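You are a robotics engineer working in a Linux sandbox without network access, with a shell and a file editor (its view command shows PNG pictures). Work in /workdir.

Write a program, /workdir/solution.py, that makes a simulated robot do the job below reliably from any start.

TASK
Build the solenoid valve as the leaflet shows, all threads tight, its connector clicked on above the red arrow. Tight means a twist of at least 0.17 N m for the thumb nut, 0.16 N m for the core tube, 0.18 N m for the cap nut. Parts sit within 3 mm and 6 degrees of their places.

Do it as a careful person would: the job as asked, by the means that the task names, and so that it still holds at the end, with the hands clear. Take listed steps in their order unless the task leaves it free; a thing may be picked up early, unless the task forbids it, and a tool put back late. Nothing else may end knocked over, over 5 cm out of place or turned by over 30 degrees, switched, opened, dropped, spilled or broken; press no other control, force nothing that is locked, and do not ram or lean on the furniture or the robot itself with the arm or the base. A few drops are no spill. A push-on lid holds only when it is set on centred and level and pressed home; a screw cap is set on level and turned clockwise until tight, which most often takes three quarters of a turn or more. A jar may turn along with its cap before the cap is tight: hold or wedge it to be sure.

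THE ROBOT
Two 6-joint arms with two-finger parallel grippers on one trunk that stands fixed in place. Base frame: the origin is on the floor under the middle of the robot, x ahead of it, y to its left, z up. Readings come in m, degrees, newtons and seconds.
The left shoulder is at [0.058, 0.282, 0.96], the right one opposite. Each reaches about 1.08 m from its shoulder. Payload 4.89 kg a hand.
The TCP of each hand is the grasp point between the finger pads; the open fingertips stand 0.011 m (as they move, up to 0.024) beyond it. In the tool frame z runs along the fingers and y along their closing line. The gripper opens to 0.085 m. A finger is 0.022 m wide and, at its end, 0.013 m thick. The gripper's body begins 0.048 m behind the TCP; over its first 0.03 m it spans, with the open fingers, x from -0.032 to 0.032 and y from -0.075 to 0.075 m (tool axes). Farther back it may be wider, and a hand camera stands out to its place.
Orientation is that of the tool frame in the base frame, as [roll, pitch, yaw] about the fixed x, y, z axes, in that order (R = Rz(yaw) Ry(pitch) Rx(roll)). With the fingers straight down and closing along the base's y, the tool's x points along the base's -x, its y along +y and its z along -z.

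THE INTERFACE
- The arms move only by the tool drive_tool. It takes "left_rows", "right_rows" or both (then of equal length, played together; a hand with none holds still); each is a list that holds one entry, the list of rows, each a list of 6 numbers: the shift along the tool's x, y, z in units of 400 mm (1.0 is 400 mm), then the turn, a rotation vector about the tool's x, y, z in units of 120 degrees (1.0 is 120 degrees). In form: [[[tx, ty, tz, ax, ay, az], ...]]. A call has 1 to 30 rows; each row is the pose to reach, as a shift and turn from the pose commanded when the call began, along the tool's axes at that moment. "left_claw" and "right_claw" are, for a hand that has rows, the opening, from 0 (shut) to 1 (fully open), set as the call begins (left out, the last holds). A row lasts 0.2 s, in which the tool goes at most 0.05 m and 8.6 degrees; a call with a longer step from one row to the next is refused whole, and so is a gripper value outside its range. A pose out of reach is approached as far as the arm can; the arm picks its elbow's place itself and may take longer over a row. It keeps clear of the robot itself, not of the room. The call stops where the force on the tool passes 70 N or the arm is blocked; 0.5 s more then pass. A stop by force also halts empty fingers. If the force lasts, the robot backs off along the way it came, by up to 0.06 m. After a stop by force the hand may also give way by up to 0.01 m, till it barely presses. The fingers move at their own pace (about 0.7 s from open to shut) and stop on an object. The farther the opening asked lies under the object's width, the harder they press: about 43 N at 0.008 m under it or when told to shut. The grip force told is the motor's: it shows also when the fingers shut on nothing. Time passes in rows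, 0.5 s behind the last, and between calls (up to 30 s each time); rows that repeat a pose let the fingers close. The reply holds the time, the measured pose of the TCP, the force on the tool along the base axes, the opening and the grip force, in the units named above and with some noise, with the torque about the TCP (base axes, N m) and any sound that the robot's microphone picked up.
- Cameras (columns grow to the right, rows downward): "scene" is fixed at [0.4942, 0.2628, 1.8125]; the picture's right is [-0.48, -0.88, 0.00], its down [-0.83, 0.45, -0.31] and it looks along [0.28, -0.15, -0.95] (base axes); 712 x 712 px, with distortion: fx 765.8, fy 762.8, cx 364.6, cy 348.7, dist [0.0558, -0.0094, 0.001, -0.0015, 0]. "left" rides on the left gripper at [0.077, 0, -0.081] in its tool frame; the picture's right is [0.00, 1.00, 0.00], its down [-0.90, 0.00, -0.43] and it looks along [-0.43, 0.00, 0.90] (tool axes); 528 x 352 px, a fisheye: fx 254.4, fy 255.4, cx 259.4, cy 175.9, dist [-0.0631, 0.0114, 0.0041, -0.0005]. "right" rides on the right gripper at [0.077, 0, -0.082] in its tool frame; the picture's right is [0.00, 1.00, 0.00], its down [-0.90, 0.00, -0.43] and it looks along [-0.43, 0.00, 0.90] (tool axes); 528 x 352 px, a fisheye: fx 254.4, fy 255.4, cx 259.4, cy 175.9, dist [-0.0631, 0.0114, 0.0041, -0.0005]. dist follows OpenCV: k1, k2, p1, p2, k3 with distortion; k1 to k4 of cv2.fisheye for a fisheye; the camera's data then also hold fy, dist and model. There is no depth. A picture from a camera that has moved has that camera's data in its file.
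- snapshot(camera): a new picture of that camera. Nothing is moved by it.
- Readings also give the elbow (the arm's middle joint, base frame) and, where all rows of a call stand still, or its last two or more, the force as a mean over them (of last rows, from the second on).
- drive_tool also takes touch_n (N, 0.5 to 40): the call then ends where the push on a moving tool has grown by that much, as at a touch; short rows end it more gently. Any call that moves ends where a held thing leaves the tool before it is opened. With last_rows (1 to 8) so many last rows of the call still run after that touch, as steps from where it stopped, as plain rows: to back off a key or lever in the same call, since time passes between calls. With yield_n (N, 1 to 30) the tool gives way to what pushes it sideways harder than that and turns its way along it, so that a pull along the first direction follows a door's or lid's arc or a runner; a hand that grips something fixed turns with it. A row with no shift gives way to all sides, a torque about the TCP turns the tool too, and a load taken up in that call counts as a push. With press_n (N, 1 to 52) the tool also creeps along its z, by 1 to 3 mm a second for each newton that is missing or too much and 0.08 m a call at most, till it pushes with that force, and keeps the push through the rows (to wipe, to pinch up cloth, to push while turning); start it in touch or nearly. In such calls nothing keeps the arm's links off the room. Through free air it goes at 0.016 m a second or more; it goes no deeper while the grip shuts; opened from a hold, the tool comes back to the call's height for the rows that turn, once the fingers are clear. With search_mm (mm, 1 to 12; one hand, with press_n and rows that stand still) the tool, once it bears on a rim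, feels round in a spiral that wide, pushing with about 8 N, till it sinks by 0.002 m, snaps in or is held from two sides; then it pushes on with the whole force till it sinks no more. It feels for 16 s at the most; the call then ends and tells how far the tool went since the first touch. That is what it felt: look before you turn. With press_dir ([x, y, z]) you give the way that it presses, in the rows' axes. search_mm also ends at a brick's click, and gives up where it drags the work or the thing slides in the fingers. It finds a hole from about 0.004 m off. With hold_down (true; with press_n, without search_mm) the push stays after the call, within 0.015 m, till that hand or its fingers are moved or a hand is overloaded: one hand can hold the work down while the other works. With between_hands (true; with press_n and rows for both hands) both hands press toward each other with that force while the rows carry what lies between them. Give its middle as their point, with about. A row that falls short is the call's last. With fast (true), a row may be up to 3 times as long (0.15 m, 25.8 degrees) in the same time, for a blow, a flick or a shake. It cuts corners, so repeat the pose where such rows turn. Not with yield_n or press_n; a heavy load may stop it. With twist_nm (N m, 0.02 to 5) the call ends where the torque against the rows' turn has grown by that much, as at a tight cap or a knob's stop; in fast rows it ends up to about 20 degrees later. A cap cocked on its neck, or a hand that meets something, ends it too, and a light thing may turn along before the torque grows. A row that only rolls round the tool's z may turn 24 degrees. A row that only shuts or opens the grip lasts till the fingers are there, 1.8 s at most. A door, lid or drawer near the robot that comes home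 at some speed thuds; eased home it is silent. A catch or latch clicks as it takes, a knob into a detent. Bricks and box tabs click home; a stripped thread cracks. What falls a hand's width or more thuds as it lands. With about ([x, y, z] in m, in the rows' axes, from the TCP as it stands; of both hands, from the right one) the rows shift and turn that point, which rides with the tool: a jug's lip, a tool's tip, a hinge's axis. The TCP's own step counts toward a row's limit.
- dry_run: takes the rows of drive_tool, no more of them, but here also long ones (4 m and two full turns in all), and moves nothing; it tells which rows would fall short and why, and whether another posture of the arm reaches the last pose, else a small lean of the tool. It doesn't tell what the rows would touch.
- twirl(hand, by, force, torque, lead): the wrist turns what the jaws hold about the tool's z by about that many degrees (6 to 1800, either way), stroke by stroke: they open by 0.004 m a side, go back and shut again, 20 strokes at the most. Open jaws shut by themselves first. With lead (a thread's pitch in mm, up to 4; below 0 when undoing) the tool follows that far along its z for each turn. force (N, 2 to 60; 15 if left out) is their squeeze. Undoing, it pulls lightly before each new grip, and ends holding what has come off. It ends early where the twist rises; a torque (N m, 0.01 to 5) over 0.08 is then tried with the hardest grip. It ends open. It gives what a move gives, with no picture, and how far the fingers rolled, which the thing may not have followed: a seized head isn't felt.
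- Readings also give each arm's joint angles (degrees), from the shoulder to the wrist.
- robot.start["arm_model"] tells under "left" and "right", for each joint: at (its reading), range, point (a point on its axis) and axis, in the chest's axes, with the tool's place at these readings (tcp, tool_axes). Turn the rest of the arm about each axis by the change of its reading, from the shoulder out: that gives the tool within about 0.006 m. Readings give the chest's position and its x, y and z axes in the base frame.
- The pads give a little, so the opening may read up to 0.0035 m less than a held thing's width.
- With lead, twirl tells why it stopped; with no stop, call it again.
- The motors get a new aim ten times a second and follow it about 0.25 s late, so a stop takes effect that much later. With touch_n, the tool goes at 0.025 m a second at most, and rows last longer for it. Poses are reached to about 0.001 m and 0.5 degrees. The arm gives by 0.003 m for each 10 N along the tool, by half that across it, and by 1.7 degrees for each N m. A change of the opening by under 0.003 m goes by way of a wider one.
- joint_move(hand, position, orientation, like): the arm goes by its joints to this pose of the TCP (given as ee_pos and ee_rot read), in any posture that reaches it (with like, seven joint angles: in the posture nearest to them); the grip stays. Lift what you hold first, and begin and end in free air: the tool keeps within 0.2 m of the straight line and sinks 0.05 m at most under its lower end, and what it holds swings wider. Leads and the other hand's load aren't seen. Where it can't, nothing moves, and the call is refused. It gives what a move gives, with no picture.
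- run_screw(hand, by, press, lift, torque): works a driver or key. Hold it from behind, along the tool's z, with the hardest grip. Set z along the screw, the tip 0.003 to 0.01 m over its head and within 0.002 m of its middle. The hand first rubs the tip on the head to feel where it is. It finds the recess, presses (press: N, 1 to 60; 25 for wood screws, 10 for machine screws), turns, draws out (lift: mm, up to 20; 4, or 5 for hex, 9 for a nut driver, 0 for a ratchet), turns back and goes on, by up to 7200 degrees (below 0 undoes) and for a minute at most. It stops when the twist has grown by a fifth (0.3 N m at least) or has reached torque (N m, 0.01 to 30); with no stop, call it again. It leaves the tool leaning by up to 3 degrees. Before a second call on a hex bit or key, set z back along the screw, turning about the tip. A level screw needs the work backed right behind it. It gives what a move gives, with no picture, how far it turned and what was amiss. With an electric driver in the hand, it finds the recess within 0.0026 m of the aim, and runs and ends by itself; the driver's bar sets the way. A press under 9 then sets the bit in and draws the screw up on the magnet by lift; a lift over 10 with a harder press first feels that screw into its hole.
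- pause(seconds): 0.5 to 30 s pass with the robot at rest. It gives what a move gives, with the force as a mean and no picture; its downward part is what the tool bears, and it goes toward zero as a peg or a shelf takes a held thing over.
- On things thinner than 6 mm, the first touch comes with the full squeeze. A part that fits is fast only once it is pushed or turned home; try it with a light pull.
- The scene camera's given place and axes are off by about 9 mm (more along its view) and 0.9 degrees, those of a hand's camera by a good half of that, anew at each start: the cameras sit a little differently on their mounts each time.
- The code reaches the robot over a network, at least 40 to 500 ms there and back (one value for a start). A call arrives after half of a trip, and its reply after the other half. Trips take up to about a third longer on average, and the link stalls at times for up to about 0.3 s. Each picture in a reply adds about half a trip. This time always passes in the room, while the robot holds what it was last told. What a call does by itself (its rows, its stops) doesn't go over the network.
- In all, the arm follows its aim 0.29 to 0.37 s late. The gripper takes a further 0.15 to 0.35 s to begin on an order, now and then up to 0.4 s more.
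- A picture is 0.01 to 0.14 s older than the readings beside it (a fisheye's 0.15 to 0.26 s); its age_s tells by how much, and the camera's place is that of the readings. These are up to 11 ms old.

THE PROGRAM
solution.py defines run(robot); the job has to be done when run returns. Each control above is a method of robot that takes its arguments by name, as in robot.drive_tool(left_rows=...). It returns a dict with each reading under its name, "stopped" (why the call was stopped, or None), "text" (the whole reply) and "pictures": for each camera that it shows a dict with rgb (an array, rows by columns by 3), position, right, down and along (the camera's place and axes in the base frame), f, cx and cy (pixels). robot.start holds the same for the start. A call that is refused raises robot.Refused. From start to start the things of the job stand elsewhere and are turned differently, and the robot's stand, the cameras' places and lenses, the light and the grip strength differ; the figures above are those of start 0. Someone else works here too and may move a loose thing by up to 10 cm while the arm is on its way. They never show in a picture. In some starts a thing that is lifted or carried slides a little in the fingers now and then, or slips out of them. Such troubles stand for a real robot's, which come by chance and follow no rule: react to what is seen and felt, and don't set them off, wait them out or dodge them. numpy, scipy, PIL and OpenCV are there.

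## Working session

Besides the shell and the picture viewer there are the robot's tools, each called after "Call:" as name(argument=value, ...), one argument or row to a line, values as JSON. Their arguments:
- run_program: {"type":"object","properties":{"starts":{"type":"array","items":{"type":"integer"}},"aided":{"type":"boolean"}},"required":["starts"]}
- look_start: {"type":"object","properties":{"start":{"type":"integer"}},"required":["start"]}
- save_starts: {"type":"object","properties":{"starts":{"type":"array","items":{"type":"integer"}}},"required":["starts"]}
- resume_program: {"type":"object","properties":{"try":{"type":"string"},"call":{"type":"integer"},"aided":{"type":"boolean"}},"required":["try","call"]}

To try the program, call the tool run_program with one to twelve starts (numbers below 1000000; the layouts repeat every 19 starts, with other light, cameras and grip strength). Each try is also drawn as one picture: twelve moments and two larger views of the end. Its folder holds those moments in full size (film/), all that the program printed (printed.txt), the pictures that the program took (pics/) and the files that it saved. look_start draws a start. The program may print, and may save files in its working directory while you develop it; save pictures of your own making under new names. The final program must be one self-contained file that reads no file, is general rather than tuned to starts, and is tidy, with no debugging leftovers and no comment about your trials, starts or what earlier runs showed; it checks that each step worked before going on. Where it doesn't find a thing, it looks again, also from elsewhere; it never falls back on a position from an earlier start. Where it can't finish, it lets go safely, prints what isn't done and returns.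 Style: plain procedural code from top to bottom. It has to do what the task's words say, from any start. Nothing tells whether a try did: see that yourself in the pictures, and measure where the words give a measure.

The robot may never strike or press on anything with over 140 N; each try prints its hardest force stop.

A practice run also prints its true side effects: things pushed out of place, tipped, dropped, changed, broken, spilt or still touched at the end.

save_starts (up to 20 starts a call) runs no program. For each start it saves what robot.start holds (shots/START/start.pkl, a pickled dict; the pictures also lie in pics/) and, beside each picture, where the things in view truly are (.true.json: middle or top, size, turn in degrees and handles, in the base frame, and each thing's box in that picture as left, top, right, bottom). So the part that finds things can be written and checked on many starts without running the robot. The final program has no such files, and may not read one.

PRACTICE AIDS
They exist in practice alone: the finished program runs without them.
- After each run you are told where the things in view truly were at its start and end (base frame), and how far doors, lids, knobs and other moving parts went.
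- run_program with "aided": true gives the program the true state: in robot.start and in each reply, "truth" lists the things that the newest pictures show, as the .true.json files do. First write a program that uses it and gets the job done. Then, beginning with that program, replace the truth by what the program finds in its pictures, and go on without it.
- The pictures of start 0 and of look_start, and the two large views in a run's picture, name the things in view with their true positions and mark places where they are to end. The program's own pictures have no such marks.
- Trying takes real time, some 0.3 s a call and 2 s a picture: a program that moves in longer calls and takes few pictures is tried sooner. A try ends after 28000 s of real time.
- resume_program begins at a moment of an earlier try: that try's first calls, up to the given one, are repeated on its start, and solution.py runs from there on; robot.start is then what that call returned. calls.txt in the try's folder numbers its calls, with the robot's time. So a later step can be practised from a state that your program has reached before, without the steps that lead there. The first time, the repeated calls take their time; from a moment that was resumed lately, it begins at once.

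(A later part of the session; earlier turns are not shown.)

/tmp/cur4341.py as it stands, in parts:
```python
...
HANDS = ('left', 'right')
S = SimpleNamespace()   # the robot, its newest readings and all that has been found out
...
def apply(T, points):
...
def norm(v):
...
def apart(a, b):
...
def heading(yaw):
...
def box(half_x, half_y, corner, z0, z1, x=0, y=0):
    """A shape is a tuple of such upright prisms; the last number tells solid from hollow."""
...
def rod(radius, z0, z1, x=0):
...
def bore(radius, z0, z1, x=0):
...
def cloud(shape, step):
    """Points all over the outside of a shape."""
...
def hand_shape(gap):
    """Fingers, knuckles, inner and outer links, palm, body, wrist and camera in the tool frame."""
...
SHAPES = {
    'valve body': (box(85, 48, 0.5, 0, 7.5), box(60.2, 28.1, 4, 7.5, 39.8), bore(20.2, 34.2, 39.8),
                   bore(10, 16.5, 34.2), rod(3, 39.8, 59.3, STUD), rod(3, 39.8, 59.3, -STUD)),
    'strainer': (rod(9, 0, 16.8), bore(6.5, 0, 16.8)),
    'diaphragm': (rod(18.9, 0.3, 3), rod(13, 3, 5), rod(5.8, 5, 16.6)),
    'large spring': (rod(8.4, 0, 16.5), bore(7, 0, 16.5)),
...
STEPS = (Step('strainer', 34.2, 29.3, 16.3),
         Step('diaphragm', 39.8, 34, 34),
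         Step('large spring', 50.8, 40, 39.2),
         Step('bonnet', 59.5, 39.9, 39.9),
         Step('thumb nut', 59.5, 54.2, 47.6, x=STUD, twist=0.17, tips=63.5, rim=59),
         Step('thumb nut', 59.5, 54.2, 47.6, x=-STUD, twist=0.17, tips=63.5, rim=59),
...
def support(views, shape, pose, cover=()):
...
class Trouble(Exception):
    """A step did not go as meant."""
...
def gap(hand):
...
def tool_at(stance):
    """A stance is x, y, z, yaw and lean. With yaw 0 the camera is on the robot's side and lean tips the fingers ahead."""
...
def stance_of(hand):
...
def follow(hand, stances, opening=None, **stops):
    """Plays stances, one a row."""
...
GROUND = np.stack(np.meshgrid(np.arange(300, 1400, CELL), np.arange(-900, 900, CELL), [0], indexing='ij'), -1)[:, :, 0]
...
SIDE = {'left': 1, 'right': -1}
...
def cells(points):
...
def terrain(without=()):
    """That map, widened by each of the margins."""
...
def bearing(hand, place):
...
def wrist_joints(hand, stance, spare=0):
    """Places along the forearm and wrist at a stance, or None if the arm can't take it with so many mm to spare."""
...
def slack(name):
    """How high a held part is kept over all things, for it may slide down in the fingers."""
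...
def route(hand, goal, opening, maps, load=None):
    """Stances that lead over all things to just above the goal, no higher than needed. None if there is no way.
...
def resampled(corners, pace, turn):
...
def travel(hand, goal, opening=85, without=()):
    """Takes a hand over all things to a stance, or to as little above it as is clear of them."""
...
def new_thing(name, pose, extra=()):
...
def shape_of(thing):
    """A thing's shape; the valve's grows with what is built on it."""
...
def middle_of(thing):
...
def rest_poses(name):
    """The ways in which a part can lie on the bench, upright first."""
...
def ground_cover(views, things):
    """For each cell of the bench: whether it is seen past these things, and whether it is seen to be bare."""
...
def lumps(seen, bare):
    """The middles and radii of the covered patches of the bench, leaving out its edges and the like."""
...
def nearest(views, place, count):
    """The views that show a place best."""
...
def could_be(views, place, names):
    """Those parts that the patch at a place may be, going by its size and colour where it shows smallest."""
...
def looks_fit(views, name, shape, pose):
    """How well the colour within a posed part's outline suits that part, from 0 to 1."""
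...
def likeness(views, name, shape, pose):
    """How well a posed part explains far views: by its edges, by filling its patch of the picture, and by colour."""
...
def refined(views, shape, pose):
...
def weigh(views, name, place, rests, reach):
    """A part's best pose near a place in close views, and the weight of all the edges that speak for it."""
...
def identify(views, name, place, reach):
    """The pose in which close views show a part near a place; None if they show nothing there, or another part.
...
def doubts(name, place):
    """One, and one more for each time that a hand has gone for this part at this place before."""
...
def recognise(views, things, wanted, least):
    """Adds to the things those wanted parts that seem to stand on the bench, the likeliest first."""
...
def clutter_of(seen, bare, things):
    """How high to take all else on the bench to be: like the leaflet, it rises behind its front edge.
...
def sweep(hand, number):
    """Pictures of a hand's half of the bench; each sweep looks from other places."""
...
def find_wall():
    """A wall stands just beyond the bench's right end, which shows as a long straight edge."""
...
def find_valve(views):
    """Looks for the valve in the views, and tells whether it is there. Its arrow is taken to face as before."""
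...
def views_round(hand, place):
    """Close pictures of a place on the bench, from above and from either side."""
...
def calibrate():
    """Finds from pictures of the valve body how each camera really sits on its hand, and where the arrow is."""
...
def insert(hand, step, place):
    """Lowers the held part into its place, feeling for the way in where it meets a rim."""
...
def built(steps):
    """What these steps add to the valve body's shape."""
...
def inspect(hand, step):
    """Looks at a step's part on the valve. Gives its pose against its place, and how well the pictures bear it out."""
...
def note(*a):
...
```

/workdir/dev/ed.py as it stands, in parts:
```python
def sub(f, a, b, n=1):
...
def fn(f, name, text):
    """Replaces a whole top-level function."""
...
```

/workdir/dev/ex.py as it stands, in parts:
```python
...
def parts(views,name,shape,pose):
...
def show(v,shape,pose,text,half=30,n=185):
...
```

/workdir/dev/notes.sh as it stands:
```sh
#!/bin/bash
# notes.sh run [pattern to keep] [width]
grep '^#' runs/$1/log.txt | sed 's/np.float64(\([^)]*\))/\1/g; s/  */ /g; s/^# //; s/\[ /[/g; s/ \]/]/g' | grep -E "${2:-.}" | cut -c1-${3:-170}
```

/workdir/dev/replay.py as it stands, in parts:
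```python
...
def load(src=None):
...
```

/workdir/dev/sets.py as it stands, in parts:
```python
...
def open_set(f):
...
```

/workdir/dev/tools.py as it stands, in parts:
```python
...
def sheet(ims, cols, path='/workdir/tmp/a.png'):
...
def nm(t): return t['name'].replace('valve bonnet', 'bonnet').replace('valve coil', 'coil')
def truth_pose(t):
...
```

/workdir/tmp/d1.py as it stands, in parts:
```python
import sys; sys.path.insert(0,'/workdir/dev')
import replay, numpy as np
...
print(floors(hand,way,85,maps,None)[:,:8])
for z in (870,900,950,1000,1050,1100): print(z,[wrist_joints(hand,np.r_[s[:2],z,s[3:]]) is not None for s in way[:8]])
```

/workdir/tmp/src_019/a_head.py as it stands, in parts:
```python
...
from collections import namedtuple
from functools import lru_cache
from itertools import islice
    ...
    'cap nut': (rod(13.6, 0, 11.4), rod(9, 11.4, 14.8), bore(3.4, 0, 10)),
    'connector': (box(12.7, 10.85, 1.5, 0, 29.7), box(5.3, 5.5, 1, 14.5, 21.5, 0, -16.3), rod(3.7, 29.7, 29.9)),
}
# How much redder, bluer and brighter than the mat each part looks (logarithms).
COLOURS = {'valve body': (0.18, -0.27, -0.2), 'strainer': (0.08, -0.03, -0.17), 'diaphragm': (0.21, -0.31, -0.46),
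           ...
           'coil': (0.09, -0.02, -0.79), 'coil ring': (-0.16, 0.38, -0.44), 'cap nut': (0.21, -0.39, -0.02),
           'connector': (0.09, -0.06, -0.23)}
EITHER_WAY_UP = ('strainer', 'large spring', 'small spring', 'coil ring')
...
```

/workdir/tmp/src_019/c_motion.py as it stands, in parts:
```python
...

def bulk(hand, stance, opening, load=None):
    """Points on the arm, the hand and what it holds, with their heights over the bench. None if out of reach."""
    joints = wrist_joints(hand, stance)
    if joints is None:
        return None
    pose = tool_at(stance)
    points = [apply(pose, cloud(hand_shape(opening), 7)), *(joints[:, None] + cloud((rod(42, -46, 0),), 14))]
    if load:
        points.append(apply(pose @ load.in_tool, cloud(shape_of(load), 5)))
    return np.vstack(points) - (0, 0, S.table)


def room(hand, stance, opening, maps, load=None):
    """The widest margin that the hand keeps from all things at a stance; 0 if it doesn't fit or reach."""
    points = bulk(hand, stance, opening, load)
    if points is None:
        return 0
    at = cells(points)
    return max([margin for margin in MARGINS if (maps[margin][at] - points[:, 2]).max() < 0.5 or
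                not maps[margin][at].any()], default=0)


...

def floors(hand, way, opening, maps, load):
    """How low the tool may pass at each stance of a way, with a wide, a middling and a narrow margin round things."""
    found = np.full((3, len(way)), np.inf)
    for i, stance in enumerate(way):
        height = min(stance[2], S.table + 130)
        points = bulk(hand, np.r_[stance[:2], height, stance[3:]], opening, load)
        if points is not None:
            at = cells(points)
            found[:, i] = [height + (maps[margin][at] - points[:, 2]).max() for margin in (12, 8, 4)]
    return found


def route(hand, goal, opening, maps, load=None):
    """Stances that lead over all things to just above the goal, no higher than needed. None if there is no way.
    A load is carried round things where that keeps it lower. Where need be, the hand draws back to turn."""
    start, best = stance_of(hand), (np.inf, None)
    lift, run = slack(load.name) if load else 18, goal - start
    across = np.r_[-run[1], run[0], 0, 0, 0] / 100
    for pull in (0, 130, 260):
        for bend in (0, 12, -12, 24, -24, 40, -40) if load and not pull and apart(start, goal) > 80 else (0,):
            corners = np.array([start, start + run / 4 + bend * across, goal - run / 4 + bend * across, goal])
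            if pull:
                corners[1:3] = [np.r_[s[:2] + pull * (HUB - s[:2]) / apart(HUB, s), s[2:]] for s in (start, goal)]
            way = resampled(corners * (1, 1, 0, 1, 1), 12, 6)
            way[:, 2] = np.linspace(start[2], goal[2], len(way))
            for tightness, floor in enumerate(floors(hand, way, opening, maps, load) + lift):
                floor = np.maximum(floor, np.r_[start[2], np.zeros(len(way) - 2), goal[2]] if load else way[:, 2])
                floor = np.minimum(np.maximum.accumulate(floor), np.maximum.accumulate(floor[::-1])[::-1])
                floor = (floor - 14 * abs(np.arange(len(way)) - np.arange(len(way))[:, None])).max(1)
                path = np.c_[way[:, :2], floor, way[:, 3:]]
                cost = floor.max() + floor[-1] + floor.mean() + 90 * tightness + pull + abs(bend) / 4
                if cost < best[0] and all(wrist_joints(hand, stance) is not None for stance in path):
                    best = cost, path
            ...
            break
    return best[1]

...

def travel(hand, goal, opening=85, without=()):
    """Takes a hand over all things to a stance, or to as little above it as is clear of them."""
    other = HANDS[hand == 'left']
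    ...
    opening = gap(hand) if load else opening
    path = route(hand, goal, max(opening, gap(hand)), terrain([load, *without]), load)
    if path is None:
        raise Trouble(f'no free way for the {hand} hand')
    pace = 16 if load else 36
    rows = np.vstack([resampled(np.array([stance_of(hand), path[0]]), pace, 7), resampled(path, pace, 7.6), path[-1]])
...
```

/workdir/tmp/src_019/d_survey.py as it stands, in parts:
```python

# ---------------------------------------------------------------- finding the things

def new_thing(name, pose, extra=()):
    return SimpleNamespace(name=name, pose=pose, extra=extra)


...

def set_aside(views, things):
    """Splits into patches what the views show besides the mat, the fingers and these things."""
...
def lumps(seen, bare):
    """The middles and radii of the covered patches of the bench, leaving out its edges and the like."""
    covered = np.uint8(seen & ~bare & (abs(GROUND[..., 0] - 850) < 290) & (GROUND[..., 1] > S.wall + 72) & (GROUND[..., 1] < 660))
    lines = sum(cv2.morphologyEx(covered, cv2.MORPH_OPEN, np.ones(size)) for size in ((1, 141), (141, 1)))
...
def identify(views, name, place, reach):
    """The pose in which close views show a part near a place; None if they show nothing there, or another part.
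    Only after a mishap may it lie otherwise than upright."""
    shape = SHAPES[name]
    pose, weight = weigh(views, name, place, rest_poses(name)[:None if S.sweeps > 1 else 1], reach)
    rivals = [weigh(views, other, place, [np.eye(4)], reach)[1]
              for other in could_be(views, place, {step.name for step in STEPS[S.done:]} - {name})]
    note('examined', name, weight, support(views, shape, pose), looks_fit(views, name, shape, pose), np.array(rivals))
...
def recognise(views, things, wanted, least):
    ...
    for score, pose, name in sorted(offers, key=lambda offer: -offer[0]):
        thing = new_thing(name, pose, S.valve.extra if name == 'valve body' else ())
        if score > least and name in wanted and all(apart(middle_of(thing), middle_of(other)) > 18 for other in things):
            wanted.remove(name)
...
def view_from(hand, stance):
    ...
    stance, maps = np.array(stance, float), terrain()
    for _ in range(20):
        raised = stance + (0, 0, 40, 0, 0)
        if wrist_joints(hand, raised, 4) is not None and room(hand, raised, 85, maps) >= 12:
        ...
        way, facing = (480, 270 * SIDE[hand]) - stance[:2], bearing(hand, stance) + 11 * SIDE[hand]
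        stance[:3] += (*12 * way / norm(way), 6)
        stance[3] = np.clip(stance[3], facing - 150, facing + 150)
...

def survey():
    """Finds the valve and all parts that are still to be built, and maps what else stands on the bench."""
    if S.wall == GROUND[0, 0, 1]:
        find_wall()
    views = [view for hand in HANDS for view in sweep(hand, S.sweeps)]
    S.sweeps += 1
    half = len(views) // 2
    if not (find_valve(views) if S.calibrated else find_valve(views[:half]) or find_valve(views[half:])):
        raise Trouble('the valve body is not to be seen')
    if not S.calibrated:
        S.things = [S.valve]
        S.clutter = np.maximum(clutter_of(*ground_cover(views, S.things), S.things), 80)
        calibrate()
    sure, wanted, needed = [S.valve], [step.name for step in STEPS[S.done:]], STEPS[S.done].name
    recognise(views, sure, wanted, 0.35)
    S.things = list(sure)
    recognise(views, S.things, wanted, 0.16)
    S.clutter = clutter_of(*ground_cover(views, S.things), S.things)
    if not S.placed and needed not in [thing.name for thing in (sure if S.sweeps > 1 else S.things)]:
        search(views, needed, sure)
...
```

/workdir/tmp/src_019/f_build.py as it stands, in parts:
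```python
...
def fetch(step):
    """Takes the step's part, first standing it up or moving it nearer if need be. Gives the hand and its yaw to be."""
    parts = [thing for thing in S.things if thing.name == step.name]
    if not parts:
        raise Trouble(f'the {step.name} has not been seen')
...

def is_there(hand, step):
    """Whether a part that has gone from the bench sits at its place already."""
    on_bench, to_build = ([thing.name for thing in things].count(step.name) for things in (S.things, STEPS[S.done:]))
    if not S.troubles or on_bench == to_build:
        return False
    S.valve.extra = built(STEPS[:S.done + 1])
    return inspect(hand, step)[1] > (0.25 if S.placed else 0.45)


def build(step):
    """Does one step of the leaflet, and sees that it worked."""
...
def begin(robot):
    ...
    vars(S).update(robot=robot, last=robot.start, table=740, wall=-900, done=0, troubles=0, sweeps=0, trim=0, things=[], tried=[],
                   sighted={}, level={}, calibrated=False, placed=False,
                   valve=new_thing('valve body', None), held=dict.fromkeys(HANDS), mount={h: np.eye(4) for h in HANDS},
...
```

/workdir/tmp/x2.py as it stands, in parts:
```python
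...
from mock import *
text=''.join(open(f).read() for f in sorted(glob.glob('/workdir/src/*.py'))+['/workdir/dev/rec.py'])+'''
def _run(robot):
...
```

```bash
cd /workdir; for r in 40 43 57 61 63 64; do echo == $r; dev/notes.sh 019_start$r 'down (coil|bonnet|connector|cap)|felt|pressed|TROUBLE' 150 | sed 's/the force on the tool.*/T/' | grep -v 'coil ring' | head -40; done
```

```text
== 40
[72 211s] TROUBLE strainer the strainer is not where it seemed to be 
[198 531s] down bonnet aimed [0.39 -0.02] at [0.14 -0.29] over stop 0.2 [0.2 0.8 -5.2] True 
[307 1116s] felt in 1 [0.24 0.18] -3.3 [2. -2.6 0.9] 
[379 1391s] down coil aimed [0.32 0.23] at [-0.18 0.33] over stop 48.1 [0.4 -0.2 -0.9] True 
[380 1392s] felt in 0 [0.02 0.23] -4.6 [-1.1 1.2 -1.7] 
[381 1399s] down coil aimed [0.32 0.23] at [0.21 0.03] over stop 0.6 [1.5 0.3 -1.] True 
[417 1476s] down cap nut aimed [-0.19 0.04] at [-0.3 -0.7] over stop 1.4 [1. -0.7 0.4] True 
[467 1757s] down connector aimed [-0.02 0.33] at [0.08 0.03] over stop 0.2 [0.7 0.4 -0.3] True 
[468 1759s] pressed 14 0.5 [-2.49 -0.42 10.92] ['heard: snap'] 
== 43
[159 383s] down bonnet aimed [0.07 -0.07] at [0.67 0.73] over stop 6.6 [0.3 -1.1 -5.2] True 
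[160 385s] felt in 0 [0.05 0.54] -2.29 [3.2 -1.3 -4.3] 
[161 386s] down bonnet aimed [0.07 -0.07] at [-0.13 0.73] over stop 3.8 [-0.1 0.4 -4.5] True 
[162 388s] felt in 0 [0.01 0.45] -3.7 [0.1 -0.5 -3.1] 
[163 389s] down bonnet aimed [0.07 -0.07] at [0.02 0.51] over stop 0.0 [0.8 -0.7 -4.] True 
[190 448s] felt in 0 [-0.47 0.49] -4.8 [0.1 1.1 -0.5] 
[357 1249s] down coil aimed [-0.11 -0.24] at [-0.01 -0.34] over stop 49.8 [0.1 -0.6 -1.2] True 
[362 1257s] felt in 4 [-1.07 -0.22] -4.3 [-3.3 0.4 -0.8] 
[363 1258s] down coil aimed [-0.11 -0.24] at [-0.97 -0.12] over stop 44.1 [-0.2 0.6 -1.7] True 
[364 1260s] felt in 0 [-0.87 -0.42] -1.9 [-6.6 1.8 -0.7] 
[365 1262s] down coil aimed [-0.11 -0.24] at [-1.07 -0.32] over stop 37.2 [-3.3 0.7 -3.4] True 
[383 1294s] down coil aimed [0.16 0.22] at [0.16 0.42] over stop 49.8 [0.5 -0.3 -1.7] True 
[405 1330s] down coil aimed [0.22 -0.23] at [-0.18 -0.83] over stop 49.1 [0. -0.6 -1.3] True 
[409 1337s] felt in 3 [-0.84 -0.05] -2.7 [-0.86 -0.38 -0.22] 
[410 1339s] down coil aimed [0.22 -0.23] at [-1.04 0.45] over stop 39.4 [-0.8 0.7 -1.5] True 
[411 1340s] felt in 0 [-1.04 0.47] -1.9 [-3.2 -1.5 -0.1] 
[412 1342s] down coil aimed [0.22 -0.23] at [-1.24 0.35] over stop 35.8 [-0.5 0.2 -2.5] True 
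[414 1345s] felt in 1 [-1. 0.26] -2.4 [-3.4 0.2 -1.4] 
[415 1346s] down coil aimed [0.22 -0.23] at [-0.84 0.25] over stop 31.9 [-0.5 -0.6 -2.3] True 
[416 1348s] felt in 0 [-0.66 0.24] -1.5 [-6.7 -2. 1.4] 
[417 1349s] down coil aimed [0.22 -0.23] at [-0.67 0.21] over stop 27.5 [-4.1 -0.7 -3.] True 
[418 1351s] felt in 0 [-0.66 0.45] -1.7 [-3.7 -1.7 -1.5] 
[419 1352s] down coil aimed [0.22 -0.23] at [-0.57 0.45] over stop 24.3 [-2.4 1.4 -2.6] True 
[420 1354s] felt in 0 [-0.49 -0.03] -2.3 [-3.3 0.3 -1.] 
[421 1355s] down coil aimed [0.22 -0.23] at [-0.31 0.36] over stop 20.5 [-2.7 0.1 -3.6] True 
[423 1358s] felt in 1 [-0.68 0.19] -2.4 [-1.2 0.2 -1.8] 
[424 1360s] down coil aimed [0.22 -0.23] at [-0.51 0.21] over stop 14.1 [-0.1 0.7 -2.5] True 
[425 1362s] felt in 0 [-0.63 0.3] -3.2 [-3.4 1.5 0.] 
[426 1367s] TROUBLE coil the coil does not go in 
[429 1380s] set down coil 0.66 
[502 1590s] down coil aimed [0.48 -0.16] at [0.28 0.34] over stop 48.4 [0.6 0.3 -1.5] True 
[503 1592s] felt in 0 [-0.02 0.34] -4.4 [0.4 0.1 -2.1] 
[504 1594s] down coil aimed [0.48 -0.16] at [-0.82 0.24] over stop 33.5 [0.2 0.7 -3.1] True 
[505 1596s] felt in 0 [-0.6 0.39] -1.8 [-0.5 3.9 -1.7] 
[506 1597s] down coil aimed [0.48 -0.16] at [-0.12 0.34] over stop 28.7 [-0.9 0.2 -2.3] True 
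[507 1599s] felt in 0 [-0.06 0.36] -2.0 [-2.9 2.6 0.3] 
[508 1600s] down coil aimed [0.48 -0.16] at [-0.1 0.48] over stop 23.7 [-2.5 1.5 -1.7] True 
[509 1602s] felt in 0 [0.24 0.36] -2.0 [-3.1 3.9 -1.2] 
[510 1603s] down coil aimed [0.48 -0.16] at [0.04 0.46] over stop 20.1 [-1. 0.5 -1.9] True 
[511 1605s] felt in 0 [-0.11 0.39] -1.6 [-1.7 4.1 -1.3] 
== 57
[137 358s] TROUBLE bonnet the bonnet is not gripped as meant 
[196 540s] down bonnet aimed [-0.36 0.13] at [0.64 0.33] over stop 0.2 [-1.1 -0.1 -3.] True 
[219 588s] felt in 0 [-0.14 0.48] -3.7 [0.1 0.2 -0.8] 
[432 1639s] down coil aimed [0.11 -0.47] at [0.31 0.03] over stop 0.7 [0.2 -0.1 -1.8] True 
[471 1736s] felt in 2 [-0.33 0.25] -1.9 [1.6 1.5 1.2] 
[476 1744s] felt in 3 [0.41 0.17] -1.6 [-0.8 -1.7 2.5] 
[493 1792s] set down cap nut -0.17 
[514 1839s] down cap nut aimed [0.36 0.06] at [0.52 -0.] over stop 1.5 [1.1 0.2 -0.1] True 
[568 2165s] down connector aimed [0.3 0.24] at [0.3 0.04] over stop 2.0 [0. -0.1 0.5] True 
[569 2167s] pressed 14 6.8 [-1.17 -0.63 12.06] [] 
[570 2170s] pressed 19 1.5 [-0.48 0.18 16.5] [] 
[571 2172s] felt in 0 [-0.68 -0.01] -2.8 [-4.2 -1.1 2.9] 
[572 2174s] down connector aimed [0.3 0.24] at [-0.68 -0.] over stop -6.7 [-0.4 -0.5 0.5] True 
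[573 2176s] pressed 14 -1.7 [-3.34 -2.09 12.28] [] 
[574 2179s] pressed 19 -5.1 [-4.1 -2.61 16.7] [] 
[592 2215s] down connector aimed [0.09 0.01] at [0.08 -0.36] over stop -3.4 [-0.2 -2.6 1.9] False 
[592 2215s] TROUBLE connector nothing bears the connector 
[596 2230s] set down connector -2.23 
[673 2456s] down connector aimed [-0.03 0.44] at [-0.24 0.58] over stop 2.1 [-1. -0.2 0.2] True 
[674 2459s] pressed 14 0.4 [-5.55 -3.09 9.91] ['heard: snap'] 
== 61
[142 365s] down bonnet aimed [0.27 -0.24] at [0.51 -0.44] over stop 0.1 [0.5 0. -4.2] True 
[205 663s] felt in 0 [-0.39 0.44] -4.7 [-1. 2.7 -1.5] 
[264 945s] felt in 8 [0.72 -0.01] -5.1 [0.3 0.6 0.5] 
[348 1243s] down coil aimed [-0.36 0.07] at [0.54 -0.13] over stop 47.1 [-0.5 -0.5 -1.9] True 
[366 1278s] down coil aimed [0.14 0.21] at [0.74 -0.89] over stop 48.6 [0.2 1.3 -2.4] True 
[370 1284s] felt in 3 [1.17 -0.23] -3.2 [2.3 -1.8 -1.] 
[371 1286s] down coil aimed [0.14 0.21] at [1.2 -0.23] over stop 40.4 [2.4 -2.1 -3.8] True 
[373 1290s] felt in 1 [1.16 -0.24] -2.8 [3.8 -2.5 0.5] 
[374 1294s] down coil aimed [0.14 0.21] at [1.27 -0.26] over stop 17.0 [0.9 0.2 -2.7] True 
[377 1299s] felt in 2 [1.16 -0.17] -2.7 [3.9 -1.1 -0.5] 
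[378 1302s] down coil aimed [0.14 0.21] at [1.06 0.03] over stop 8.5 [6.9 -1.4 -4.] True 
[379 1303s] felt in 0 [1.27 0.04] -2.2 [4. -1.4 -1.2] 
[380 1305s] down coil aimed [0.14 0.21] at [1.1 -0.26] over stop 3.8 [2.8 0.7 -3.2] True 
[382 1308s] felt in 1 [0.9 -0.06] -3.2 [3.4 0.7 -0.9] 
[383 1310s] down coil aimed [0.14 0.21] at [1. -0.06] over stop 0.6 [0.7 -0.2 -3.] True 
[424 1407s] down cap nut aimed [0.38 0.19] at [0.58 0.29] over stop 1.3 [0.8 0. 0.1] True 
[466 1675s] set down connector 1.01 
[484 1720s] down connector aimed [0.03 0.25] at [-0.07 0.05] over stop 0.5 [-1.4 0. -0.1] True 
[485 1722s] pressed 14 0.2 [-4.67 -0.25 10.54] ['heard: snap'] 
== 63
[83 234s] felt in 1 [-0.68 0.48] -3.2 [0.7 0. 0.1] 
[139 368s] felt in 2 [-1.2 -1.27] -2.3 [0.7 1.7 0.6] 
[141 372s] felt in 0 [0.06 -1.61] -3.6 [0.2 1. 0.1] 
[156 403s] TROUBLE bonnet the right hand was stopped: stopped in row 13 (right hand): the held thing left the tool; the commanded pose is now the meas
[221 592s] down bonnet aimed [0.05 0.49] at [0.65 0.09] over stop -1.0 [-0.6 0.4 -4.5] True 
[314 997s] felt in 6 [-0.18 0.72] -2.9 [3.7 0.8 0.1] 
[361 1273s] felt in 0 [0.33 -0.1] -2.3 [1.8 0.5 -0.9] 
[452 1575s] down coil aimed [0.11 -0.42] at [0.01 0.18] over stop 47.7 [1. -0.2 -2.2] True 
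[453 1576s] felt in 0 [-0.25 0.36] -4.5 [2.7 -0.6 -2.6] 
[454 1579s] down coil aimed [0.11 -0.42] at [-0.09 0.38] over stop 31.8 [0.4 -1.3 -2.3] True 
[455 1581s] felt in 0 [-0.21 0.21] -1.9 [3.3 -1.1 -0.4] 
[456 1583s] down coil aimed [0.11 -0.42] at [-0.06 -0.27] over stop 26.0 [0.3 -0.1 -2.6] True 
[458 1586s] felt in 1 [0.11 0.48] -4.1 [-0.7 0. -2.5] 
[459 1591s] down coil aimed [0.11 -0.42] at [0.31 0.18] over stop 3.3 [0.9 -0.1 -2.] True 
[460 1592s] felt in 0 [-0.1 0.1] -1.8 [2.5 -0.9 -0.7] 
[461 1594s] down coil aimed [0.11 -0.42] at [-0.09 0.08] over stop 0.3 [0.6 0.2 -2.1] True 
[538 1808s] felt in 0 [-0.21 0.08] -2.0 [1.3 0.6 -0.8] 
[556 1846s] down cap nut aimed [-0.29 -0.18] at [0.91 -0.28] over stop 1.4 [0.3 0.4 1.3] True 
[607 2132s] down connector aimed [-0.3 -0.18] at [-0.16 0.27] over stop 1.1 [0.7 0.6 -0.6] True 
[608 2134s] pressed 14 0.4 [-2.59 2.04 9.74] ['heard: snap'] 
== 64
[89 247s] felt in 0 [-0.32 0.15] -2.8 [-0.9 -0.7 4.7] 
[121 314s] TROUBLE large spring the large spring is not where it seemed to be 
[177 499s] TROUBLE large spring the fingers met something at the large spring 
[236 675s] felt in 0 [-0.31 0.28] -2.8 [-0.1 0.5 -0.2] 
[263 740s] down bonnet aimed [-0.13 -0.36] at [0.31 -0.16] over stop 6.2 [0. -0.2 -4.4] True 
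[264 742s] felt in 0 [-0.03 0.74] -5.1 [-0.2 -0.6 -3.9] 
[265 743s] down bonnet aimed [-0.13 -0.36] at [0.27 0.84] over stop 0.3 [0.4 0. -4.8] True 
[298 821s] felt in 3 [-0.78 0.45] -5.3 [-4.1 0.2 -1.] 
[478 1690s] down coil aimed [-0.41 0.04] at [-0.44 -0.81] over stop 22.6 [0.4 -0.1 -2.5] True 
[479 1692s] felt in 0 [0.19 -0.36] -4.5 [-0.1 0. -1.3] 
[480 1694s] down coil aimed [-0.41 0.04] at [0.29 -0.26] over stop 18.1 [-0.4 -0.1 -2.] True 
[481 1695s] felt in 0 [0.24 0.27] -4.0 [-1. -0.3 -1.7] 
[482 1697s] down coil aimed [-0.41 0.04] at [-0.01 0.14] over stop 12.8 [-1. -0.4 -2.1] True 
[483 1699s] felt in 0 [0.36 0.19] -1.5 [-4.1 -1.3 -0.5] 
[484 1701s] down coil aimed [-0.41 0.04] at [0.06 0.39] over stop 2.6 [-3.6 -1.3 -1.9] True 
[485 1703s] felt in 0 [0.31 0.43] -1.9 [-5.6 0.7 -0.1] 
[486 1704s] down coil aimed [-0.41 0.04] at [0.24 0.37] over stop 1.0 [-1.8 0.2 -1.2] True 
[532 1801s] down cap nut aimed [-0.26 0.03] at [-0.16 0.23] over stop 1.7 [-0.2 0.4 0.2] True 
[548 1829s] TROUBLE cap nut the cap nut is not in the fingers 
[585 1946s] TROUBLE cap nut no way to take hold of the cap nut 
[649 2156s] TROUBLE cap nut the fingers met something at the cap nut 
[699 2315s] TROUBLE cap nut the cap nut is not gripped as meant 
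[737 2433s] TROUBLE cap nut no way to take hold of the cap nut 
[776 2563s] TROUBLE cap nut no free way for the right hand 
```

```bash
cd /workdir; cp -r src tmp/src_019b; cat > tmp/e1.py <<'E'
import sys; sys.path.insert(0,'/workdir/dev')
from ed import *
import re,glob
fn('c','wrist_joints','''
def arm_at(hand, stance):
    """Places along the forearm and wrist at a stance, and how far the arm then stays within its limits."""
    axis = tool_at(stance)[:3, 2]
    wrist = stance[:3] - 242 * axis
    ray = wrist - S.shoulder[hand]
    pan = bearing(hand, wrist) + SIDE[hand] * math.degrees(math.asin(min(1, 133 / norm(ray[:2]))))
    across = heading(pan + 90)
    out = np.cross(axis, across)
    knuckle = wrist - 100 * out / norm(out)
    arm = knuckle + SIDE[hand] * 133 * across - S.shoulder[hand]
    forearm = S.shoulder[hand] + np.outer((1, 0.87, 0.74), arm)
    spare = min(814 - norm(arm), norm(arm) - 240, 164 - abs(stance[3] - pan), forearm[0, 1] - 78 - S.wall,
                wrist[1] - 102 - S.wall, stance[1] - 107 - S.wall)
    return np.vstack([forearm, wrist, knuckle, knuckle - 25 * out, (knuckle + forearm[0]) / 2]), spare


def reaches(hand, stance, spare=0):
    return arm_at(hand, stance)[1] >= spare
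''')
fn('c','bulk','''
def bulk(hand, stance, opening, load=None):
    """Points on the arm, the hand and what it holds, with their heights over the bench."""
    pose, joints = tool_at(stance), arm_at(hand, stance)[0]
    points = [apply(pose, cloud(hand_shape(opening), 7)), *(joints[:, None] + cloud((rod(42, -46, 0),), 14))]
    if load:
        points.append(apply(pose @ load.in_tool, cloud(shape_of(load), 5)))
    return np.vstack(points) - (0, 0, S.table)
''')
sub('c','''    points = bulk(hand, stance, opening, load)
    if points is None:
        return 0
    at = cells(points)
''','''    if not reaches(hand, stance):
        return 0
    points = bulk(hand, stance, opening, load)
    at = cells(points)
''')
fn('c','floors','''
def floors(hand, way, opening, maps, load):
    """How low the tool may pass at each stance of a way, with a wide, a middling and a narrow margin round things."""
    found = []
    for stance in way:
        height = min(stance[2], S.table + 130)
        points = bulk(hand, np.r_[stance[:2], height, stance[3:]], opening, load)
        at = cells(points)
        found.append([height + (maps[margin][at] - points[:, 2]).max() for margin in (12, 8, 4)])
    return np.transpose(found)
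''')
sub('c','''    lift, run = slack(load.name) if load else 18, goal - start
''','''    lift, run, spare = slack(load.name) if load else 18, goal - start, min(0, arm_at(hand, start)[1] - 4)
''')
sub('c','all(wrist_joints(hand, stance) is not None for stance in path)','all(reaches(hand, stance, spare) for stance in path)')
sub('c','''    path = route(hand, goal, max(opening, gap(hand)), terrain([load, *without]), load)
    if path is None:
        raise Trouble(f'no free way for the {hand} hand')
''','''    maps = terrain([load])
    path = route(hand, goal, max(opening, gap(hand)), maps, load)
    if path is None and not load and hand in S.trail:
        follow(hand, resampled(np.vstack([stance_of(hand), S.trail.pop(hand)[::-1]]), 25, 7))
        path = route(hand, goal, max(opening, gap(hand)), maps)
    if path is None:
        raise Trouble(f'no free way for the {hand} hand')
    S.trail[hand] = path
''')
sub('c','''def travel(hand, goal, opening=85, without=()):
    """Takes a hand over all things to a stance, or to as little above it as is clear of them."""''','''def travel(hand, goal, opening=85):
    """Takes a hand over all things to a stance, or to as little above it as is clear of them.
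    From a dead end it first goes back the way it came."""''')
for f in glob.glob('src/*.py'):
    s=open(f).read()
    s2=re.sub(r'wrist_joints\(((?:[^()]|\((?:[^()]|\([^()]*\))*\))*)\) is not None',r'reaches(\1)',s)
    open(f,'w').write(s2)
sub('f','sighted={}, level={},','sighted={}, level={}, trail={},')
sub('d','''    for _ in range(20):
        raised''','''    for _ in range(60):
        raised''')
sub('d',"stance[:3] += (*12 * way / norm(way), 6)","stance[:3] += (*12 * way / norm(way), 6 * (stance[2] < S.table + 260))")
# the block
sub('a','''rod(3.7, 29.7, 29.9)),
}''','''rod(3.7, 29.7, 29.9)),
    'block': (box(28, 14, 3, 0, 16), bore(8, 0, 16)),    # no part of the valve, but its hole looks like one
}''')
sub('a',"'connector': (0.09, -0.06, -0.23)}","'connector': (0.09, -0.06, -0.23), 'block': (0.14, -0.14, 0.22)}")
E
python3 tmp/e1.py; grep -n 'wrist_joints\|without' src/*.py; grep -ln wrist_joints dev/*.py tmp/*.py; cat tmp/mkset.log; ls tmp/set | grep 019
```

```text
src/c_motion.py:59:    """Shifts the tool along the base axes without turning it."""
src/c_motion.py:99:def heights(without=()):
src/c_motion.py:103:        if not any(thing is other for other in without):
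src/c_motion.py:109:def terrain(without=()):
src/c_motion.py:111:    tops = heights(without)
dev/mock.py
dev/scramble.py
tmp/cur.py
tmp/cur2.py
tmp/d1.py
tmp/e1.py
tmp/scr.py
tmp/sol018.py
tmp/sol018s.py
tmp/sol019.py
tmp/t2.py
Traceback (most recent call last):
  File "/workdir/dev/mkset.py", line 6, in <module>
    P=snaps(run); S.wall=float(notes(run,'wall')[-1][1].split()[1])-55; S.table=740
                               ~~~~~~~~~~~~~~~~~^^^^
IndexError: list index out of range
019_start49_0006.pkl
019_start49_0274.pkl
019_start49_0311.pkl
019_start53_0006.pkl
019_start53_0107.pkl
019_start53_0164.pkl
019_start53_0200.pkl
019_start53_0230.pkl
019_start53_0304.pkl
019_start64_0006.pkl
019_start64_0124.pkl
019_start64_0181.pkl
019_start64_0552.pkl
019_start64_0589.pkl
019_start64_0653.pkl
019_start64_0704.pkl
019_start64_0741.pkl
```

```bash
cd /workdir; cat > tmp/e2.py <<'E'
import sys; sys.path.insert(0,'/workdir/dev')
from ed import *
sub('c','norm(arm) - 240','norm(arm) - 260')
E
python3 tmp/e2.py; grep -n wrist_joints dev/mock.py dev/scramble.py; cat > tmp/d2.py <<'E'
import sys; sys.path.insert(0,'/workdir/dev')
from sets import *
import tools
from ex import parts, show
ims=[]
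for f in ('019_start49_0006','019_start49_0274','019_start49_0311'):
    views,loose=open_set('/workdir/tmp/set/%s.pkl'%f)
    t=[t for t in loose if nm(t)=='plunger'][0]; p=truth_pose(t)
    things=[S.valve]
    L=lumps(*ground_cover(views,things)); place,radius=min(L,key=lambda l:apart(l[0],p[:3,3]))
    chosen=nearest(views,p[:3,3],4)
    print(f,p[:3,3],'lump',place,radius,'could',could_be(chosen,place,{'plunger'}),could_be(chosen,p[:3,3],{'plunger'}),len(chosen))
    q=refined(chosen,SHAPES['plunger'],p); print(q[:3,3],likeness(chosen,'plunger',SHAPES['plunger'],q),parts(chosen,'plunger',SHAPES['plunger'],q))
    row=[]
    for v in chosen[:2]: row+=show(v,SHAPES['plunger'],q,f[-4:],half=50,n=200)
    ims+=row+[row[0]*0]*(6-len(row))
sheet(ims,6)
E
OMP_NUM_THREADS=1 python3 tmp/d2.py
```

```text
dev/mock.py:109:                    if hasattr(g.S, 'shoulder') and g.wrist_joints(h, np.r_[P[:3, 3], yaw, lean], -3) is None: self.say('out of reach', h, '', P[:3, 3], yaw, lean)
dev/scramble.py:14:                if space and all(wrist_joints(hand, s, 5) is not None for s in (stance + (0, 0, 40, 0, 0), end)) and room(hand, end, 40, maps) >= 4:
019_start49_0006 [1099. -252.  740.] lump [1102 -258  740] 11.5876 could [] [] 1
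[1101.89 -253.09  740.  ] 0.08686528133300755 sup [0.5] fill [0.17] col 0.99
019_start49_0274 [1099. -252.  740.] lump [ 992 -280  740] 20.787598 could ['plunger'] [] 2
[1101.73 -252.24  740.  ] 0.04711263383330723 sup [0.45 0.41] fill [0.14 0.09] col 0.95
019_start49_0311 [1099. -252.  740.] lump [1104 -256  740] 12.0 could ['plunger'] ['plunger'] 2
[1100.14 -254.54  740.  ] 0.27841730829506317 sup [0.57 0.56] fill [0.84 0.14] col 1.00
```

View /workdir/tmp/a.png

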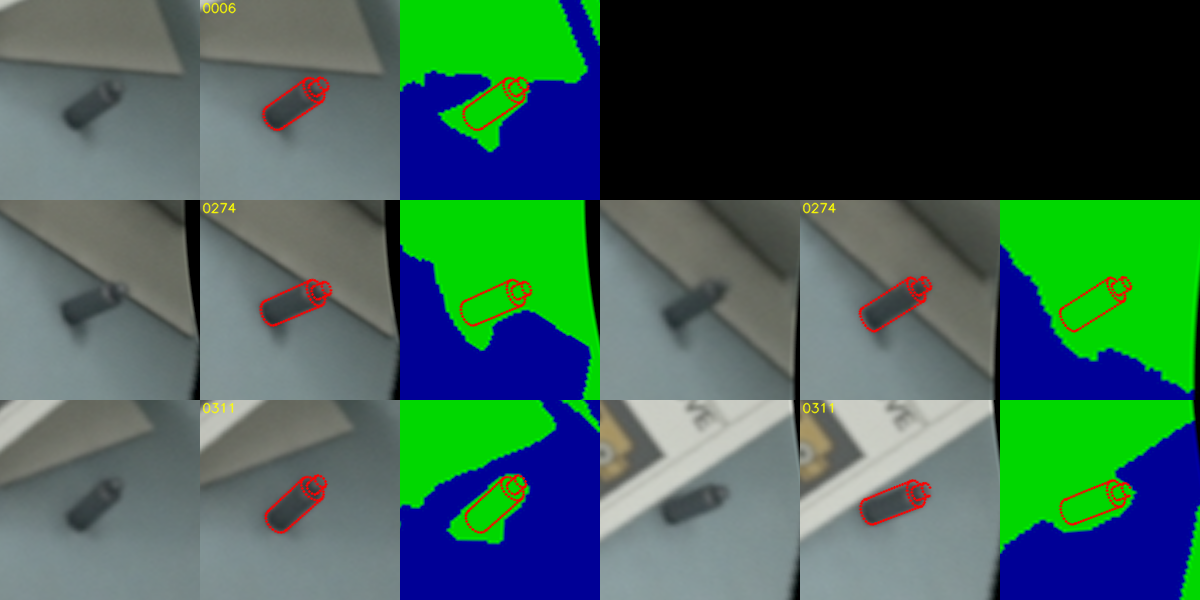

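```bash
cd /workdir; cat > tmp/e3.py <<'E'
import sys; sys.path.insert(0,'/workdir/dev')
from ed import *
sub('d','''def new_thing(name, pose, extra=()):
    return SimpleNamespace(name=name, pose=pose, extra=extra)''','''def new_thing(name, pose, extra=(), sure=True):
    return SimpleNamespace(name=name, pose=pose, extra=extra, sure=sure)''')
sub('d',"(GROUND[..., 1] > S.wall + 72) & (GROUND[..., 1] < 660))","(GROUND[..., 1] > S.wall + 72) & (GROUND[..., 1] < 600))")
sub('d','''for other in could_be(views, place, {step.name for step in STEPS[S.done:]} - {name})]''','''for other in could_be(views, place, {'block', *(step.name for step in STEPS[S.done:])} - {name})]''')
sub('d','''        thing = new_thing(name, pose, S.valve.extra if name == 'valve body' else ())
''','''        thing = new_thing(name, pose, S.valve.extra if name == 'valve body' else (), score > SURE)
''')
sub('d','''# ---------------------------------------------------------------- finding the things
''','''# ---------------------------------------------------------------- finding the things

SURE = 0.35     # a likeness that leaves no doubt

''')
fn('d','search','''
def leads(name):
    """The patches of the last sweep that no sure thing explains, the likeliest to be this part first."""
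    offers, places, reach = [], [], 8 + np.ptp(cloud(SHAPES[name], 3), axis=0).max() / 3.5
    for place, radius in lumps(*ground_cover(S.swept, [thing for thing in S.as_swept if thing.sure])):
        views = nearest(S.swept, place, 3)
        if radius < 35 and views:
            pose, weight = weigh(views, name, place, ways_to_lie(name), reach)
            offers.append((weight / math.sqrt(len(views)) / doubts(name, place), middle_of(new_thing(name, pose))))
    for _, place in sorted(offers, key=lambda offer: -offer[0]):
        if place[0] > 610 and all(apart(place, other) > 20 for other in places):
            places.append(np.r_[place[:2], S.table])
    return places


def search(name):
    """Looks closely at the likeliest places for a part, till one clearly shows it or all have been seen."""
    found = []
    for place in leads(name)[:5]:
        close = views_round(HANDS[int(place[1] < 0)], place)
        set_aside(close, [thing for thing in S.things if thing.sure])
        pose = identify(close, name, place, 12)
        note('searched', name, place, pose is not None)
        if pose is not None:
            score = support(close, SHAPES[name], pose) * looks_fit(close, name, SHAPES[name], pose) / doubts(name, place)
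            found.append((score, new_thing(name, pose), close))
            if score > 0.42:
                break
    if found:
        _, part, close = max(found, key=lambda f: f[0])
        S.things, S.as_swept = ([part] + [thing for thing in things if thing.sure or thing.name != name and
                                          apart(middle_of(thing), middle_of(part)) > 14] for things in (S.things, S.as_swept))
        S.clutter = clutter_of(*ground_cover(S.swept + close, S.as_swept), S.as_swept)
''')
sub('d','''    """The pose in which close views show a part near a place; None if they show nothing there, or another part.
    Only after a mishap may it lie otherwise than upright."""
    shape = SHAPES[name]
    pose, weight = weigh(views, name, place, rest_poses(name)[:None if S.sweeps > 1 else 1], reach)''','''    """The pose in which close views show a part near a place; None if they show nothing there, or another thing."""
    shape = SHAPES[name]
    pose, weight = weigh(views, name, place, ways_to_lie(name), reach)''')
sub('d','''def set_aside(''','''def ways_to_lie(name):
    """Only after a mishap may a part lie otherwise than upright."""
    return rest_poses(name)[:None if S.troubles else 1]


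def set_aside(''')
fn('d','survey','''
def survey():
    """Finds the valve and all parts that are still to be built, and maps what else stands on the bench."""
    if S.wall == GROUND[0, 0, 1]:
        find_wall()
    views = [view for hand in HANDS for view in sweep(hand, S.sweeps)]
    S.sweeps += 1
    half = len(views) // 2
    if not (find_valve(views) if S.calibrated else find_valve(views[:half]) or find_valve(views[half:])):
        raise Trouble('the valve body is not to be seen')
    S.things, wanted = [S.valve], ['block'] + [step.name for step in STEPS[S.done:]]
    if not S.calibrated:
        S.clutter = np.maximum(clutter_of(*ground_cover(views, S.things), S.things), 80)
        calibrate()
    for least in (SURE, SURE, 0.16):
        recognise(views, S.things, wanted, least)
    S.clutter = clutter_of(*ground_cover(views, S.things), S.things)
    S.swept, S.as_swept = views, [copy(thing) for thing in S.things]
''')
sub('a','from functools','from copy import copy\nfrom functools')
sub('f','''    parts = [thing for thing in S.things if thing.name == step.name]
    if not parts:''','''    if not any(thing.name == step.name and (thing.sure or not S.troubles) for thing in S.things):
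        search(step.name)
    parts = [thing for thing in S.things if thing.name == step.name]
    if not parts:''')
fn('f','is_there','''
def is_there(hand, step):
    """Whether a part that has gone from the bench after a mishap sits at its place already."""
    on_bench = [thing for thing in S.things if thing.name == step.name]
    to_build = [other.name for other in STEPS[S.done:]].count(step.name)
    if not S.troubles or sum(thing.sure for thing in on_bench) == to_build:
        return False
    S.valve.extra = built(STEPS[:S.done + 1])
    return inspect(hand, step)[1] > (0.25 if S.placed and len(on_bench) < to_build else 0.45)
''')
E
python3 tmp/e3.py; grep -n 'S.sweeps' src/*.py; dev/notes.sh 019_start40 inspected | cut -c1-150;  dev/notes.sh 019_start57 inspected | cut -c1-150
```

```text
src/d_survey.py:324:    views = [view for hand in HANDS for view in sweep(hand, S.sweeps)]
src/d_survey.py:325:    S.sweeps += 1
src/f_build.py:357:            if S.troubles or not S.sweeps:
[135 386s] inspected strainer [-0.01 0.65 -0.16] tilt 0.3 yaw -0.0 [0.74 0.65 0.45 0.27 0.28] <true [767. -104. 756.] yaw -150 tilt 0>
[162 451s] inspected diaphragm [0.13 -0.45 0.9] tilt 0.1 yaw -0.0 [0.83 0.8 0.71 0.34 0.18] <true [766. -104. 774.] yaw 107 tilt 0>
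[182 491s] inspected large spring [0.04 0.67 0.25] tilt 0.4 yaw -0.0 [0.52 0.53 0.39 0.16 0.03] <true [767. -104. 779.] yaw -34 tilt 0>
[204 541s] inspected bonnet [0.57 0.3 0.92] tilt 0.3 yaw -0.1 [0.7 0.69 0.49 0.32 0.19] <true [766. -105. 780.] yaw 86 tilt 0>
[241 790s] inspected thumb nut [-0.51 -0.05 0.69] tilt 0.3 yaw -0.0 [0.76 0.74 0.28 0.3 0.12] <true [763. -152. 788.] yaw 163 tilt 0>
[280 1045s] inspected thumb nut [0.46 0.32 0.38] tilt 0.4 yaw -0.0 [0.64 0.6 0.25 0.26 0.14] <true [769. -56. 788.] yaw -97 tilt 0>
[313 1127s] inspected plunger [-0.07 -0.39 1.06] tilt 0.7 yaw 0.0 [0.67 0.62 0.35 0.25 0.21] <true [766. -104. 802.] yaw -69 tilt 0>
[330 1165s] inspected small spring [-0.07 -0.04 0.08] tilt 0.3 yaw 0.0 [0.46 0.38 0.14 0.14 0.18] <true [766. -104. 834.] yaw 158 tilt 0>
[366 1359s] inspected core tube [0.56 0.42 1.] tilt 0.4 yaw -0.0 [0.52 0.52 0.41 0.27 0.2] <true [766. -105. 802.] yaw -26 tilt 0>
[386 1408s] inspected coil [0.31 -0.21 0.98] tilt 0.8 yaw 2.8 [0.82 0.82 0.47 0.37 0.29] <true [766. -104. 815.] yaw -91 tilt 0>
[404 1448s] inspected coil ring [-0.14 0.08 1.3] tilt 0.2 yaw -0.0 [0.87 0.86 0.57 0.56 0.2] <true [766. -104. 857.] yaw -151 tilt 0>
[447 1708s] inspected cap nut [0.51 0.3 0.6] tilt 0.2 yaw -0.0 [0.65 0.59 0.49 0.36 0.18] <true [766. -105. 866.] yaw 91 tilt 0>
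[451 1716s] inspected coil [0.24 -0.23 0.43] tilt 0.8 yaw -3.5 [0.79 0.8 0.6 0.41 0.29] <true [766. -105. 815.] yaw -98 tilt 0>
[474 1770s] inspected connector [-1.91 0.36 0.32] tilt 0.5 yaw -3.1 [0.77 0.75 0.53 0.24 0.16] <true [730. -100. 827.] yaw -98 tilt 0>
[89 254s] inspected strainer [0.38 -0.23 -0.35] tilt 0.2 yaw 0.0 [0.78 0.68 0.48 0.37 0.33] <true [776. 135. 756.] yaw -51 tilt 0>
[108 294s] inspected diaphragm [-0.55 -0.54 0.74] tilt 0.2 yaw -0.0 [0.83 0.82 0.68 0.48 0.23] <true [775. 135. 774.] yaw -63 tilt 0>
[129 340s] inspected large spring [0.58 0.06 0.41] tilt 0.6 yaw -0.0 [0.55 0.58 0.46 0.17 0.01] <true [776. 135. 779.] yaw 172 tilt 0>
[202 551s] inspected bonnet [0.73 -0.09 0.53] tilt 0.2 yaw 0.2 [0.65 0.65 0.42 0.3 0.21] <true [776. 135. 780.] yaw -17 tilt 0>
[253 838s] inspected thumb nut [-0.41 0.68 0.48] tilt 0.3 yaw -0.0 [0.63 0.57 0.27 0.24 0.15] <true [821. 122. 788.] yaw -172 tilt 0>
[294 1116s] inspected thumb nut [-0.19 0.17 0.87] tilt 0.2 yaw -0.0 [0.64 0.63 0.33 0.21 0.22] <true [729. 150. 788.] yaw 47 tilt 0>
[336 1229s] inspected plunger [-0.33 0.29 0.99] tilt 0.7 yaw -0.0 [0.65 0.6 0.35 0.26 0.19] <true [776. 136. 802.] yaw -14 tilt 0>
[368 1314s] inspected small spring [-0.14 0.28 0.2] tilt 0.2 yaw 0.0 [0.55 0.4 0.15 0.07 0.14] <true [775. 136. 834.] yaw 55 tilt 0>
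[416 1593s] inspected core tube [0.31 0.04 0.87] tilt 0.3 yaw 0.0 [0.51 0.49 0.4 0.26 0.21] <true [776. 135. 802.] yaw 67 tilt 0>
[437 1650s] inspected coil [0.13 -0.44 0.59] tilt 0.2 yaw 3.4 [0.8 0.8 0.48 0.36 0.27] <true [775. 135. 815.] yaw -14 tilt 0>
[482 1757s] inspected coil ring [0.01 0.15 1.4] tilt 0.4 yaw -0.0 [0.87 0.83 0.59 0.52 0.23] <true [775. 136. 857.] yaw 6 tilt 0>
[548 2110s] inspected cap nut [0.3 -0.13 0.84] tilt 0.6 yaw 0.0 [0.61 0.57 0.41 0.32 0.14] <true [776. 135. 866.] yaw 26 tilt 0>
[552 2118s] inspected coil [-0.03 -0.57 0.54] tilt 0.1 yaw 3.2 [0.8 0.79 0.6 0.41 0.31] <true [775. 135. 815.] yaw -14 tilt 0>
[641 2368s] inspected coil [-0.13 0.03 0.85] tilt 0.0 yaw 3.4 [0.8 0.8 0.53 0.4 0.24] <true [775. 135. 815.] yaw -13 tilt 0>
[681 2472s] inspected connector [1.27 0.06 0.77] tilt 1.0 yaw 3.6 [0.75 0.74 0.52 0.23 0.15] <true [767. 100. 827.] yaw -14 tilt 0>
```

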